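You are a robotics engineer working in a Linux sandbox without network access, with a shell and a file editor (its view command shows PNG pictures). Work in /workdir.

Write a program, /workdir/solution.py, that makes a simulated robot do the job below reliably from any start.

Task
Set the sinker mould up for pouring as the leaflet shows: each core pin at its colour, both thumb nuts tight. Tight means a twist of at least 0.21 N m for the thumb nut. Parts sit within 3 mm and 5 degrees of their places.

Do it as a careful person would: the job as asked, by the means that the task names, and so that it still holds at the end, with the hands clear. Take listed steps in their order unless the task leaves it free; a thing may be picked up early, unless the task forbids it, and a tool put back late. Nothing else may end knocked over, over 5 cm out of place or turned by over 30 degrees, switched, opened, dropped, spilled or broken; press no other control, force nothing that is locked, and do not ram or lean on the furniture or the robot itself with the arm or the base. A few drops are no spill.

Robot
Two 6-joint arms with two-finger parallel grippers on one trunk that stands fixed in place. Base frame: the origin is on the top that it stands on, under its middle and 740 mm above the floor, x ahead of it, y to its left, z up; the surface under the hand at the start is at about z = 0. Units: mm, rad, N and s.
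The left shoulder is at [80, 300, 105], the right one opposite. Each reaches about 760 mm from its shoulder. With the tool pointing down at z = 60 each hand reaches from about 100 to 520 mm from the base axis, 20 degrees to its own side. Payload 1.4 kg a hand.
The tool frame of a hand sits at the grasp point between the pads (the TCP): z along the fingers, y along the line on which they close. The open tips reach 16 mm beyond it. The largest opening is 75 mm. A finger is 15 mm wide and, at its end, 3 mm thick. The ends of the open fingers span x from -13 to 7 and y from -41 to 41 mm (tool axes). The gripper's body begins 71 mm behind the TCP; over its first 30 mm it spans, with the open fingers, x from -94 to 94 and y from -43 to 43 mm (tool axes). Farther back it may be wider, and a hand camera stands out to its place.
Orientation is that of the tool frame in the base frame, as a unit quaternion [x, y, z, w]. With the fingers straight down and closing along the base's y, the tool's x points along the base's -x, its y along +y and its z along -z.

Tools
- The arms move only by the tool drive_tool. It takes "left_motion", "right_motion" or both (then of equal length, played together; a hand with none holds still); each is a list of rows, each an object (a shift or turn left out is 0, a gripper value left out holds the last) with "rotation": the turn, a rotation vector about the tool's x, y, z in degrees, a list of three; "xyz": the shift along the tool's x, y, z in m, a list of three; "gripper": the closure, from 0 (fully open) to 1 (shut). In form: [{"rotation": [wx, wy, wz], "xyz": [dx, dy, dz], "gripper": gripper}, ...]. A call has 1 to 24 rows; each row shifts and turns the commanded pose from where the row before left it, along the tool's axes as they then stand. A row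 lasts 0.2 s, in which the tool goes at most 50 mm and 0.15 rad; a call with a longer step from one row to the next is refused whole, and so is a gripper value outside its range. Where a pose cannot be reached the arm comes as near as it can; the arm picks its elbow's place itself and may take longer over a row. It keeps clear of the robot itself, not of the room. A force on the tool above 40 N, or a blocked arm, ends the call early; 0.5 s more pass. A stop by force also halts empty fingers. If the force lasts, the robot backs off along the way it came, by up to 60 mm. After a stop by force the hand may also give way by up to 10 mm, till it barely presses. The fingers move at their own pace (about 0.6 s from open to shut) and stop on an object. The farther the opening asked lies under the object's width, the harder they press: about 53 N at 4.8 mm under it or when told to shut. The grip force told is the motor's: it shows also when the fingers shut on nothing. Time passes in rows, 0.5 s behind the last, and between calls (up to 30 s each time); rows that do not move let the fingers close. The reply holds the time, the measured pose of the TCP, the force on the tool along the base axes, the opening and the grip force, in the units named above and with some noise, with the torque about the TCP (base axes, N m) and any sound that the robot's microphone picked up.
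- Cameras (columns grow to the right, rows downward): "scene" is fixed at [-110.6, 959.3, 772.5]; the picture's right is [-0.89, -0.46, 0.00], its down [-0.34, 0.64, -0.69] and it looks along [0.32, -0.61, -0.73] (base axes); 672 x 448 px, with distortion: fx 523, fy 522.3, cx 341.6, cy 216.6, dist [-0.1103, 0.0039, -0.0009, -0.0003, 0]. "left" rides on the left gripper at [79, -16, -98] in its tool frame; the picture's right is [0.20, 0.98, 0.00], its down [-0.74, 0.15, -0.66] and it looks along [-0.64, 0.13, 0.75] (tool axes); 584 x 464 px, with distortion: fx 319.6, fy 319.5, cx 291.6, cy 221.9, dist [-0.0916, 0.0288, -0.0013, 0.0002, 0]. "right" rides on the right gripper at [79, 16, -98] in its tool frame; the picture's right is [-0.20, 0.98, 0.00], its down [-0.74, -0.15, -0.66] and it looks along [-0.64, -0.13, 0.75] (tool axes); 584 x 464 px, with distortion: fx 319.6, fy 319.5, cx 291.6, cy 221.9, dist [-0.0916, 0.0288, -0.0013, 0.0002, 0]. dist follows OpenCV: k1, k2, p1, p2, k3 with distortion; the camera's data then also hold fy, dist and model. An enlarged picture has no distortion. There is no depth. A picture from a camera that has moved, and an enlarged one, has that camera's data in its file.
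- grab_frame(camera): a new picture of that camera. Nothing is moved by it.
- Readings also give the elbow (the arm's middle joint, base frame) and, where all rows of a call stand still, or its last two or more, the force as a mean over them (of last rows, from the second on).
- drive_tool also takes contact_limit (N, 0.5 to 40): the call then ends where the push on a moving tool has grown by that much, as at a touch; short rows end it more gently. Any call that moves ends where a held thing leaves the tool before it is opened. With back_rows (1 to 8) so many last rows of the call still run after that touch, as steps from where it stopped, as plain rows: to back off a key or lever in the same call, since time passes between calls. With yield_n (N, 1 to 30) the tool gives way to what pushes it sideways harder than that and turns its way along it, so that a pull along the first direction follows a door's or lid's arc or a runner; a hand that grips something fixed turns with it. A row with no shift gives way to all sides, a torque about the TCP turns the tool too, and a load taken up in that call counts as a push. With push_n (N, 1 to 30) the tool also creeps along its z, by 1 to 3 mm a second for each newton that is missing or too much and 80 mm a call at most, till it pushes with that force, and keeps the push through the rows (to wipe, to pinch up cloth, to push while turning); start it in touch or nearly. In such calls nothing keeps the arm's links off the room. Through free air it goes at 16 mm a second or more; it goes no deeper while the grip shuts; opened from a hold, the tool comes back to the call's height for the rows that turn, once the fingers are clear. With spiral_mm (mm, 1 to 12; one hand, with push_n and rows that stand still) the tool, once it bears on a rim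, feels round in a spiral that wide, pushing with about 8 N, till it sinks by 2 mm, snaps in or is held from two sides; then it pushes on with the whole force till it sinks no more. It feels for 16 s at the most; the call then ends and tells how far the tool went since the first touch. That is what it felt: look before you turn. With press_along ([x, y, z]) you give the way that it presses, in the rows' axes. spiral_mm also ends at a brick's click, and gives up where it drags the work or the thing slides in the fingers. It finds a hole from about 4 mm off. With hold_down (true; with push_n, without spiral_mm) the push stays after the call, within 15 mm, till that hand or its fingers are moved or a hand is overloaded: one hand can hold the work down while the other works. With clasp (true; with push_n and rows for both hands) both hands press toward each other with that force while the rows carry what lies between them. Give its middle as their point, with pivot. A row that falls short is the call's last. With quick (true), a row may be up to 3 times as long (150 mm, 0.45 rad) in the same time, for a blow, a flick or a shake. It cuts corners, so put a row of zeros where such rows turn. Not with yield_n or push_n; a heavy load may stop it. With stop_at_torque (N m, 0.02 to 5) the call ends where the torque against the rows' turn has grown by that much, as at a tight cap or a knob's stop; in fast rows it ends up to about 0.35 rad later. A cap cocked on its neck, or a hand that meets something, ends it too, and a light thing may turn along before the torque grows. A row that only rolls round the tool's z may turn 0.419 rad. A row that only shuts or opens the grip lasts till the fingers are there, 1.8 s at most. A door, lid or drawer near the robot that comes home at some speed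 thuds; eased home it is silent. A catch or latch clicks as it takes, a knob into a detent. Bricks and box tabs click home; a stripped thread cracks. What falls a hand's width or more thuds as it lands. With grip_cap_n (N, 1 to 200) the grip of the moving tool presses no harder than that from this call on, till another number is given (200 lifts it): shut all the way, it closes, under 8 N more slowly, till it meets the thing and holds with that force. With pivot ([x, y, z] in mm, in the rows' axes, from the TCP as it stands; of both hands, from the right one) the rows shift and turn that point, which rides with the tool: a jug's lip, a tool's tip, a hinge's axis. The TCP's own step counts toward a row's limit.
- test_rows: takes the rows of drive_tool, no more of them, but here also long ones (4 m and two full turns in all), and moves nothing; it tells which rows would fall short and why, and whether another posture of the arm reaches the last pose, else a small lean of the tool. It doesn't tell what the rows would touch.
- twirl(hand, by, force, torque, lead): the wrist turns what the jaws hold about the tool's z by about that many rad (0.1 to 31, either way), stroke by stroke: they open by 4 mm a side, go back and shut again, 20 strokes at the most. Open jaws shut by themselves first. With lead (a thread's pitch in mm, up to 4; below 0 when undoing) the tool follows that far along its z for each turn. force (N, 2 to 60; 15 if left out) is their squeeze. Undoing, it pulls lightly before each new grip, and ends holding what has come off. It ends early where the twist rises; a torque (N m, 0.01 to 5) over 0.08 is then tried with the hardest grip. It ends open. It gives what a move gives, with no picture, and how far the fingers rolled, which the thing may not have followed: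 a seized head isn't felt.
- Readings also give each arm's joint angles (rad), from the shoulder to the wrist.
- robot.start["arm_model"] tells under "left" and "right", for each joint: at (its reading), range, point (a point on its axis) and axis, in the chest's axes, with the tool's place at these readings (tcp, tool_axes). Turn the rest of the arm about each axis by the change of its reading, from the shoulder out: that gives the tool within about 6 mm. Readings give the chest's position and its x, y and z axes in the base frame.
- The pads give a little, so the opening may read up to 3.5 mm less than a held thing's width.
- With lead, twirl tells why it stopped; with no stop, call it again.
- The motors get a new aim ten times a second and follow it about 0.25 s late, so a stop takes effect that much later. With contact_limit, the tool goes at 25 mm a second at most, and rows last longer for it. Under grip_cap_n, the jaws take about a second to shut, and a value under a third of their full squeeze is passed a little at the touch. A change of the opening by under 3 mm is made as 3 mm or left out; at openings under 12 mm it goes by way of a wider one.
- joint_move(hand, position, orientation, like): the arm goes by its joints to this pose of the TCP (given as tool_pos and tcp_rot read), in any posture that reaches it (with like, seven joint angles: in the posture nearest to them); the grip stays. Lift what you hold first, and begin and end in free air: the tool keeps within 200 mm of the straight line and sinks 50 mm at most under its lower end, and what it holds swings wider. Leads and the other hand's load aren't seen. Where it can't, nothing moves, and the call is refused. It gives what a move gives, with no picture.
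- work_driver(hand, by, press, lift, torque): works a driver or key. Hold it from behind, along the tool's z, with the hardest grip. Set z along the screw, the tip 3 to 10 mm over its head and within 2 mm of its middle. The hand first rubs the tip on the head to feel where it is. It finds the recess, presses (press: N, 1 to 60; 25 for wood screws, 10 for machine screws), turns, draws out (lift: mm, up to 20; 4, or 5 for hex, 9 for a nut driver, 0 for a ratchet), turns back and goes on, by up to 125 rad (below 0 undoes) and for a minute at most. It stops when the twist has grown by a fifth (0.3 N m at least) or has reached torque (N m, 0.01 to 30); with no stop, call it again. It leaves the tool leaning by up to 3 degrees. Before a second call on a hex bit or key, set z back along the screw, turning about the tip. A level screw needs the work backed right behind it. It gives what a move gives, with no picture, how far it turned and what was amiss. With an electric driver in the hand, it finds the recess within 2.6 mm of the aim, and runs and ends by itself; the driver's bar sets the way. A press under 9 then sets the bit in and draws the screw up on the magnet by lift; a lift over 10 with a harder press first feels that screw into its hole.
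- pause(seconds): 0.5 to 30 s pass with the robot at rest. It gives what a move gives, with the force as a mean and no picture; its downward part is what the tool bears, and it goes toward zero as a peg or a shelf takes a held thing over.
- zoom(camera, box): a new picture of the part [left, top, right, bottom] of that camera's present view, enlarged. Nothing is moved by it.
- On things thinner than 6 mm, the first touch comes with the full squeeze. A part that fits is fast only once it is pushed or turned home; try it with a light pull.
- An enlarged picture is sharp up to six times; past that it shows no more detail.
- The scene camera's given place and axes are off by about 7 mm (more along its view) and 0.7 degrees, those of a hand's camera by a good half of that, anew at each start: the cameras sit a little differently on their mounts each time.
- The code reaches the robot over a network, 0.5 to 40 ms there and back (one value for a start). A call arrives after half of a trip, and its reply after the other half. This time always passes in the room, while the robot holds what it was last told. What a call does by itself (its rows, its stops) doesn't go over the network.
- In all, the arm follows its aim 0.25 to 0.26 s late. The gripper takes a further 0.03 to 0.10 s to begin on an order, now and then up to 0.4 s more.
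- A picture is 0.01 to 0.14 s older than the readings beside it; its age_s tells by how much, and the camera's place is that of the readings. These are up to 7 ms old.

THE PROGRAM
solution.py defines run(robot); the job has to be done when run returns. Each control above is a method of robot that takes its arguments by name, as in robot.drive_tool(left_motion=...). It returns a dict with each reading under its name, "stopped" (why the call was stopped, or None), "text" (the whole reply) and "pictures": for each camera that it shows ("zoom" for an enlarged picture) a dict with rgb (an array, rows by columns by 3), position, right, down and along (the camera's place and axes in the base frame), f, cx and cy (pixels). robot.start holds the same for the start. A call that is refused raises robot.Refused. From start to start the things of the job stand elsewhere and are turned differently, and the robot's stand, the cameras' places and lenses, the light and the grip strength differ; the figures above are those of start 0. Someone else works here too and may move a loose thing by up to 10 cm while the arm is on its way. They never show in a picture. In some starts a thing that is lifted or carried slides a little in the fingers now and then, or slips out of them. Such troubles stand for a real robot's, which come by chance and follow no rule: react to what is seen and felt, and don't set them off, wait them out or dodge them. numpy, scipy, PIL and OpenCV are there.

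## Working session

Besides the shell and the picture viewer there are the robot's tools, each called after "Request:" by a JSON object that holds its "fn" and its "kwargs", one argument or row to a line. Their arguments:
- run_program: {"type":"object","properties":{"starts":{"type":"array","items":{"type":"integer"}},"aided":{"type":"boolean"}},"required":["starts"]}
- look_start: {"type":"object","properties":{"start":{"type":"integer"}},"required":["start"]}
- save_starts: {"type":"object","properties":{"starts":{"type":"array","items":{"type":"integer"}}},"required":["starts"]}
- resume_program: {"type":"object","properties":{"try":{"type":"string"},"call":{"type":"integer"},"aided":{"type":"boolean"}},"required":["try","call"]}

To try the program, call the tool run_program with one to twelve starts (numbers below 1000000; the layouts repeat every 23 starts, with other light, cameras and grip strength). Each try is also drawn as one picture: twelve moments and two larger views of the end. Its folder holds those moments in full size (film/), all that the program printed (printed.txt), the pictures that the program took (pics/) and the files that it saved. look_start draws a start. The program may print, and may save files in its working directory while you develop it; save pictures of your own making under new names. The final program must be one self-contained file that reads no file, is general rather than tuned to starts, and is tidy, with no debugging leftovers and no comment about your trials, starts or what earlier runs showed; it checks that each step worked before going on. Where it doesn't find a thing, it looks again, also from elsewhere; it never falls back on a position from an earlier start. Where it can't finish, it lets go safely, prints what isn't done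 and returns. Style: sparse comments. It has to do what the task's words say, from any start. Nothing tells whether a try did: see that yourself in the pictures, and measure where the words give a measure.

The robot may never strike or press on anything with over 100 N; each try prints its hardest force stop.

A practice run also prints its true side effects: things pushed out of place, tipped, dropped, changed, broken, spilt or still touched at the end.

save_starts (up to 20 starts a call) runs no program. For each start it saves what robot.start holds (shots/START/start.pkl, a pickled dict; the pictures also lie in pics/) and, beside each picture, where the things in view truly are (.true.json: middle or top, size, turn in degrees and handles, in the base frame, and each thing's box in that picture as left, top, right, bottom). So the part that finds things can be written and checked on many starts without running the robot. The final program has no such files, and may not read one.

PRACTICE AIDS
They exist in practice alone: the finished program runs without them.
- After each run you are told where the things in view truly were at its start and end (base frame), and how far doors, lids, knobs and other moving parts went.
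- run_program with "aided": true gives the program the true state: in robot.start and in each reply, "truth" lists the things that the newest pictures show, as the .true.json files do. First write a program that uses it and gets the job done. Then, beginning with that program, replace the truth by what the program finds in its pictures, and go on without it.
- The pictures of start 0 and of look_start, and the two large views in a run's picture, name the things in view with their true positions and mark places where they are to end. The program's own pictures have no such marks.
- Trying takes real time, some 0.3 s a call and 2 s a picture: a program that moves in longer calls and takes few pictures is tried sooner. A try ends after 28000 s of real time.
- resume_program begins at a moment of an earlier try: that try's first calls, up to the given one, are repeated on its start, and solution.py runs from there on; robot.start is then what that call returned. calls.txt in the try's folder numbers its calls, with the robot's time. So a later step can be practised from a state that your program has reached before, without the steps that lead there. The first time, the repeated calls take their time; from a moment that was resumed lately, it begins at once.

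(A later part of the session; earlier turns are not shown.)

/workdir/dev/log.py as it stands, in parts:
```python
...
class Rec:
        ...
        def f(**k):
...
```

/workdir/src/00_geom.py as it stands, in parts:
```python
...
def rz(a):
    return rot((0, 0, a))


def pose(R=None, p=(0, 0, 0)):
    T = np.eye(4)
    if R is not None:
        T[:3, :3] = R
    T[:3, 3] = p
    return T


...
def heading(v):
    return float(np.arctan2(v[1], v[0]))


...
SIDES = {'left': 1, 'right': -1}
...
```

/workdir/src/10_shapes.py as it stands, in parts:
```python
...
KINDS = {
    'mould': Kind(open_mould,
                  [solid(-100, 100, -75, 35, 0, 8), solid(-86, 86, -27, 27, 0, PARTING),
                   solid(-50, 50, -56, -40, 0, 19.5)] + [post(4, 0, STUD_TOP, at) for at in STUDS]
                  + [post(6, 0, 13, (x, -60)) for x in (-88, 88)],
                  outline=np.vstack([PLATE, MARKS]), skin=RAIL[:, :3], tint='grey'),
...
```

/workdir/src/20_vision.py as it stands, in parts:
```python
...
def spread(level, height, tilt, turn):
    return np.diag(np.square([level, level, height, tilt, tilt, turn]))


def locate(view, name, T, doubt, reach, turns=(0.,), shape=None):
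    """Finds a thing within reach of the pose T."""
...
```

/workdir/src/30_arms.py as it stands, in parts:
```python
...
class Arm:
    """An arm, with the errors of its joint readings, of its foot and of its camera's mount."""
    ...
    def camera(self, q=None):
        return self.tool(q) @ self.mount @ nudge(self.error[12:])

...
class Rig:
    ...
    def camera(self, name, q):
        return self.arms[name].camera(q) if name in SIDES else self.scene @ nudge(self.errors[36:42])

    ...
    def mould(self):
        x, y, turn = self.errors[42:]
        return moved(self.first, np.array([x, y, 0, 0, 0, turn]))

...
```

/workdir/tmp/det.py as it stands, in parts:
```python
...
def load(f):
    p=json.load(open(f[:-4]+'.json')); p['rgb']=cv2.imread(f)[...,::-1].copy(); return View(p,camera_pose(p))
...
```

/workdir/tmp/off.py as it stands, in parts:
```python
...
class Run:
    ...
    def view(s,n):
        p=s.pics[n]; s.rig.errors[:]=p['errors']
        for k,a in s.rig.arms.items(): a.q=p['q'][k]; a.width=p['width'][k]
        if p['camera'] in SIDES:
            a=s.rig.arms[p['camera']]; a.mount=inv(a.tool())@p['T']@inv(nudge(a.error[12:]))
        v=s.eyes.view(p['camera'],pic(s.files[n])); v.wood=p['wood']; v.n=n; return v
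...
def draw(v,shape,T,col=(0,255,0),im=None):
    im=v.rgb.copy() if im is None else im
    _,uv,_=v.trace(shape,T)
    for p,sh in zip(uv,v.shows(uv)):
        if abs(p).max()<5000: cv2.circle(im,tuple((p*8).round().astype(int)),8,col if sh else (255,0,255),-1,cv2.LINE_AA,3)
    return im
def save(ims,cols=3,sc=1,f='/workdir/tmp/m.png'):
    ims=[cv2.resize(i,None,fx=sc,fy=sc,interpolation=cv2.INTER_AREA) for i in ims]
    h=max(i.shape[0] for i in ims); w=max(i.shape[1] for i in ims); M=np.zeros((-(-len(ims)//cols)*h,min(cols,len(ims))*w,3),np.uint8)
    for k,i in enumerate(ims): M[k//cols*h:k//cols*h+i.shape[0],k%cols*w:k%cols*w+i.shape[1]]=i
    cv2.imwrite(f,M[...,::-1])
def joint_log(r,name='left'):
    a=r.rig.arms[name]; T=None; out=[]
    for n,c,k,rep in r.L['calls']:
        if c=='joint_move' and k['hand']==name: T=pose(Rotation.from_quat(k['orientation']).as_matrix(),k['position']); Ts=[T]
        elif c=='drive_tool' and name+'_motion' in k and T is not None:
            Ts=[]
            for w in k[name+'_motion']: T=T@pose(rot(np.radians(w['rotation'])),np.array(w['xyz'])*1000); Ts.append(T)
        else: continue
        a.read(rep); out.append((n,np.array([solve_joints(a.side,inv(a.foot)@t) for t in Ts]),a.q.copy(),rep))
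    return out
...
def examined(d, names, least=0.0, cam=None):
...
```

View /workdir/tmp/m.png

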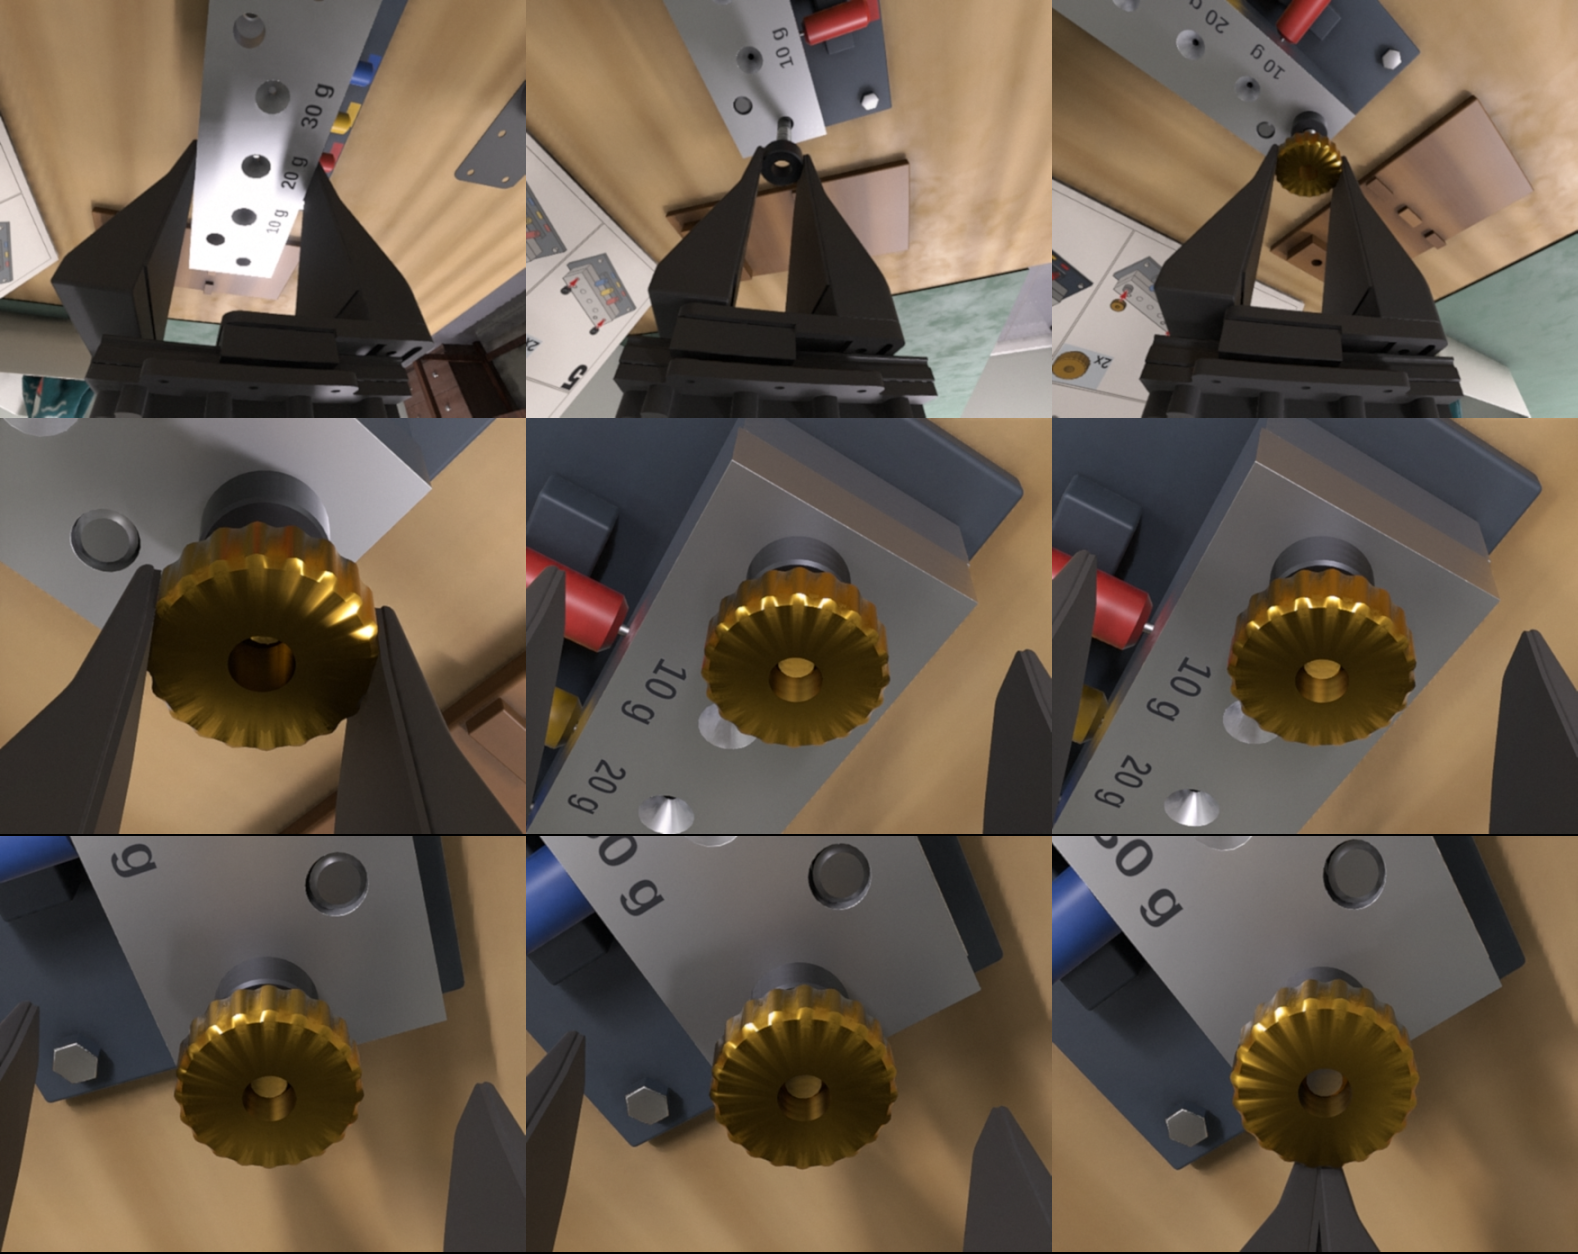

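```bash
cd /workdir; sed -n '/===== top/,$p' runs/015_start5/log.txt | head -14| cut -c1-170; grep "yellow" runs/015_start5/log.txt | cut -c1-170; cat > tmp/t.py <<'E'
from off import *
ims=[]
for r,n,name,G,T,sc in examined('runs/015_start5',['yellow'])[-3:]:
    v=r.view(n); ims.append(draw(v,KINDS[name].shape,T))
top=[t for t in r.things if t.name=='top'][0]
for r,n,name,G,T,sc in examined('runs/015_start5',['top'])[-3:]:
    v=r.view(n); f=[locate(v,'top',top.T@pose(rz(a)),spread(15,6,.006,.2),15,np.arange(-0.12, 0.13, 0.02)) for a in (0,np.pi)]
    print(n,[(t.score,heading(t.T[:,0])) for t in f]); ims.append(draw(v,KINDS['top'].shape,f[0].T))
save(ims,3,.8)
E
python tmp/t.py
```

```text
[310 482s] ===== top
[310 482s] plan top left 0.70 slack 0 z [ 0.  0. -1.] q [-0.28  0.41  1.74  1.08  1.59  1.1 ] stop None
[311 486s] go left [396. 364.  70.] [-0.28  0.37  1.62  1.25  1.59  1.1 ] err [-0.  -1.   0.8]
[312 486s] examine left top[395.6 364.8   8. ] z[0. 0. 1.] s0.81 -> top[411.7 352.    8. ] z[-0. -0.  1.] s0.46
[313 490s] go left [277. 235. 236.] [ 0.16 -0.28  1.64  1.48  1.48  0.41] err [-1.2  0.  -1.4]
[316 490s] examine left dowel[319.4 475.6   5.1] z[0.48 0.88 0.02] s0.63 -> dowel[319.4 475.8   5.3] z[0.48 0.88 0.02] s0.39
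[316 490s] plan top left 0.70 slack 0 z [ 0.  0. -1.] q [-0.05  0.37  1.81  1.06  1.59 -1.79] stop None
[317 499s] go left [414. 367.  67.] [-0.05  0.33  1.69  1.23  1.59 -1.79] err [-1.2  0.5 -2.9]
[318 499s] examine left top[414.8 366.6   8. ] z[0. 0. 1.] s0.77 -> top[415.1 370.7   8. ] z[-0.01 -0.    1.  ] s0.80
[318 499s] plan top left 0.69 slack 0 z [ 0.01  0.   -1.  ] q [-0.29  0.48  1.65  1.1   1.59  1.11] stop None
[318 499s] plan top left 0.69 slack 0 z [ 0.01  0.   -1.  ] q [-0.29  0.48  1.65  1.1   1.59  1.11] stop None
[321 508s] go left [415. 372.  69.] [-0.29  0.45  1.51  1.28  1.6   1.11] err [ 0.5  1.7 -0.4]
[322 508s] examine left top[415.1 370.7   8. ] z[-0.01 -0.    1.  ] s0.80 -> top[415.1 370.9   8. ] z[ 0. -0.  1.] s0.71
[322 508s] plan top left 0.67 slack 0 z [-0.  0. -1.] q [-0.06  0.37  1.81  1.06  1.6  -1.8 ] stop None
[34 59s] examine left yellow[271.8 580.7   6.5] z[0.01 1.   0.04] s0.72 -> yellow[273.3 570.1  14.5] z[ 0.02  1.   -0.01] s0.60
[38 59s] examine left yellow[418.9 519.6   6.5] z[ 0.99 -0.08  0.07] s0.57 -> yellow[418.7 519.6   7.2] z[ 0.98 -0.21 -0.05] s0.24
[96 98s] examine left yellow[272.1 578.    8.7] z[-0.01 -1.   -0.02] s0.71 -> yellow[271.5 572.3  14.5] z[-0.02 -1.    0.  ] s0.75
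[137 123s] yellow[271.5 572.3  14.5] z[-0.02 -1.    0.  ] s0.75
[141 136s] ['red', 'yellow', 'blue']
[240 344s] ===== yellow
[240 344s] plan yellow left 7.38 slack 0 z [ 0. -0. -1.] q [-0.96  0.48  1.63  1.12  1.59  0.6 ] stop [170. 460.]
[242 350s] examine left yellow[271.5 572.3  14.5] z[-0.02 -1.    0.  ] s0.75 -> yellow[272.1 575.3  14.8] z[-0.02 -1.   -0.03] s0.63
[242 350s] plan yellow left 7.44 slack 0 z [ 0.    0.03 -1.  ] q [-0.95  0.47  1.65  1.1   1.61  0.61] stop [170. 460.]
[258 391s] plan yellow left 0.61 slack 0 z [ 0. -0. -1.] q [-1.17 -0.2   2.45  0.98  1.59  1.46] stop None
[261 399s] examine left yellow[170.  460.    6.5] z[-0.87  0.5   0.  ] s0.75 -> yellow[168.7 459.3   6.9] z[-0.86  0.51 -0.03] s0.60
[261 399s] plan yellow left 0.48 slack 0 z [ 0.02 -0.01 -1.  ] q [-1.19 -0.2   2.45  0.98  1.57  1.42] stop None
331 [(np.float64(0.7990548760102758), 1.383334988415567), (np.float64(0.6090748165369663), -1.7583502818722794)]
334 [(np.float64(0.718779684960333), 1.3877228070094358), (np.float64(0.5670051933338177), -1.7540740987400627)]
337 [(np.float64(0.7896713911829211), 1.384315061538051), (np.float64(0.5990422036197185), -1.7575971901769296)]
```

View /workdir/tmp/m.png

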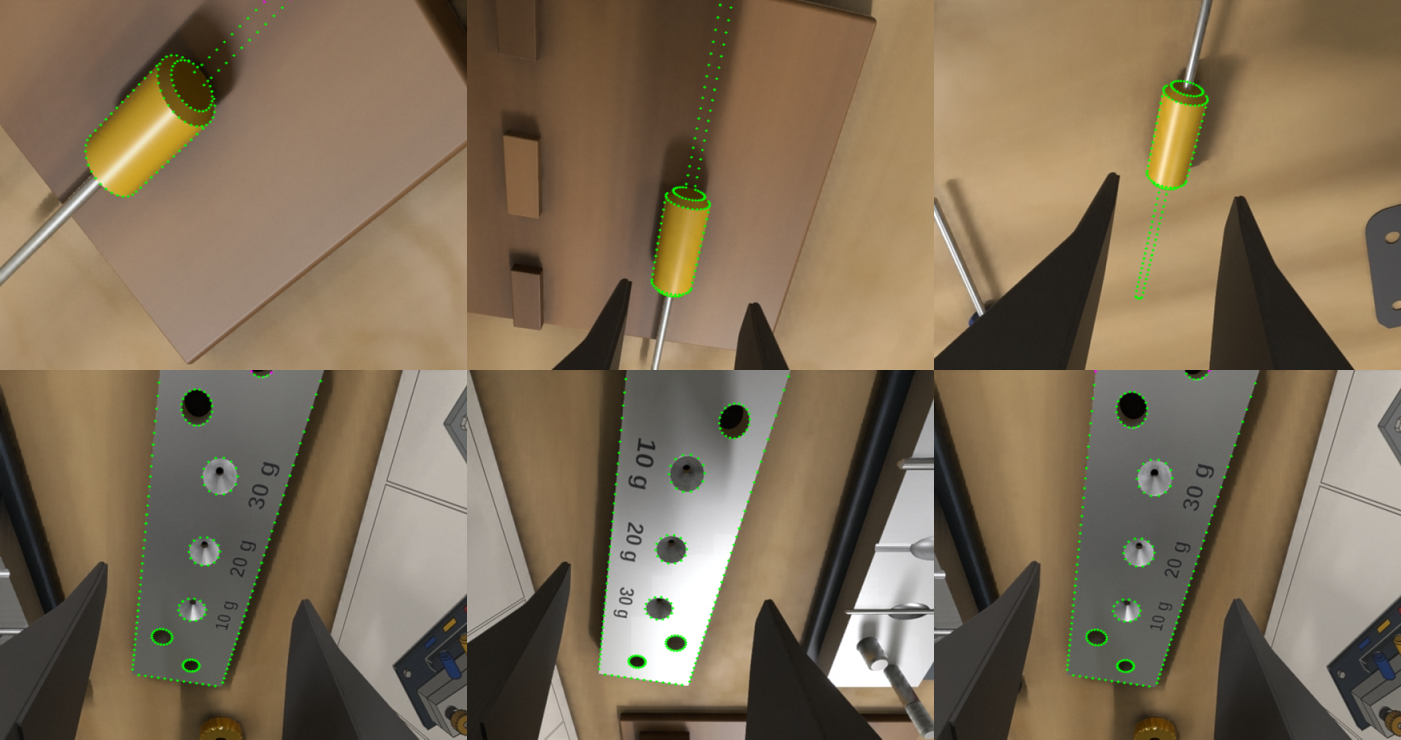

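```bash
cd /workdir; cat > tmp/t.py <<'E'
from off import *
for d,tr in (('runs/015_start5',(282,360)),('runs/015_start11',(282,360)),('runs/015_start17',(282,260)),('runs/014_start4',(282,360)),('runs/014_start5',(282,360))):
    r=Run(d); print(d,r.rig.mould[:2,3]-tr,r.rig.first[:2,3]-tr,r.rig.errors[:18]*np.repeat([57.3,57.3,1,57.3,1,57.3],3))
    p=r.robot.start['pictures']['left']; st=pickle.load(open('shots/%s/start.pkl'%d.split('start')[1],'rb'))
    class R: start=st
    for nm in SIDES:
        a=Arm(R,nm); print('   ',nm,np.array(st['pictures'][nm]['position'])-a.camera()[:3,3],st['chest position'],end='')
    print()
E
python tmp/t.py; grep -n "joint_move\|twirl" runs/015_start11/calls.txt | tail -9 | cut -c1-120; sed -n 286,292p runs/015_start11/calls.txt | cut -c1-120
```

```text
runs/015_start5 [18.22  2.01] [ -6.48 -10.81] [-0.85 -0.16 -0.11 -5.02 -1.08 -1.57 -1.36  0.09  0.78 -0.12 -0.26  0.1   3.18  4.54 -0.57 -0.12  0.06  0.04]
    left [-1.87 -0.2   0.78] [0.1, -0.0, 104.9]    right [ 0.73 -0.71 -0.84] [0.1, -0.0, 104.9]
runs/015_start11 [9.94 4.15] [ 8.22 -1.12] [-0.13  0.37 -1.02 -1.72  2.12  2.14 -0.12 -0.07 -1.66 -0.17 -0.34  0.02  2.51  4.28  2.36 -0.38  0.38  0.19]
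    left [0.27 1.09 1.16] [-0.2, 0.0, 104.9]    right [-0.64 -0.1  -0.48] [-0.2, 0.0, 104.9]
runs/015_start17 [-5.84  1.14] [-9.67  0.92] [-0.52  0.09 -0.83  2.17 -0.61 -1.   -0.07  0.3  -3.96  0.2  -0.18  0.06  1.81 -4.6  -1.22 -0.01  0.05  0.05]
    left [-1.75  0.45  1.29] [-0.1, -0.0, 105.0]    right [ 0.51 -0.95 -0.86] [-0.1, -0.0, 105.0]
runs/014_start4 [ 6.   -2.52] [-10.56  -5.29] [-0.16  0.25 -0.52 -1.32 -0.86  1.55 -0.77  0.15 -2.9   0.15 -0.64  0.02  4.45  1.42  0.87  0.37  0.27  0.08]
    left [0.19 0.83 1.12] [-0.0, 0.0, 105.0]    right [-0.43 -0.4  -0.28] [-0.0, 0.0, 105.0]
runs/014_start5 [18.17  1.86] [ -6.47 -10.82] [-0.81 -0.23 -0.03 -5.03 -1.07 -1.51 -1.36  0.11  0.88 -0.12 -0.23  0.1   3.11  4.49 -0.63 -0.15  0.06  0.04]
    left [-1.87 -0.2   0.78] [0.1, -0.0, 104.9]    right [ 0.73 -0.71 -0.84] [0.1, -0.0, 104.9]
252:252 453.6 s joint_move
291:291 527.2 s joint_move
310:310 625.3 s twirl
312:312 704.2 s twirl
319:319 709.6 s joint_move
336:336 800.6 s twirl
338:338 877.0 s twirl
340:340 952.4 s twirl
342:342 1004.4 s twirl
286 522.8 s drive_tool
287 524.0 s drive_tool
288 526.3 s drive_tool
289 526.3 s grab_frame
290 526.4 s zoom
291 527.2 s joint_move
292 531.2 s drive_tool
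```

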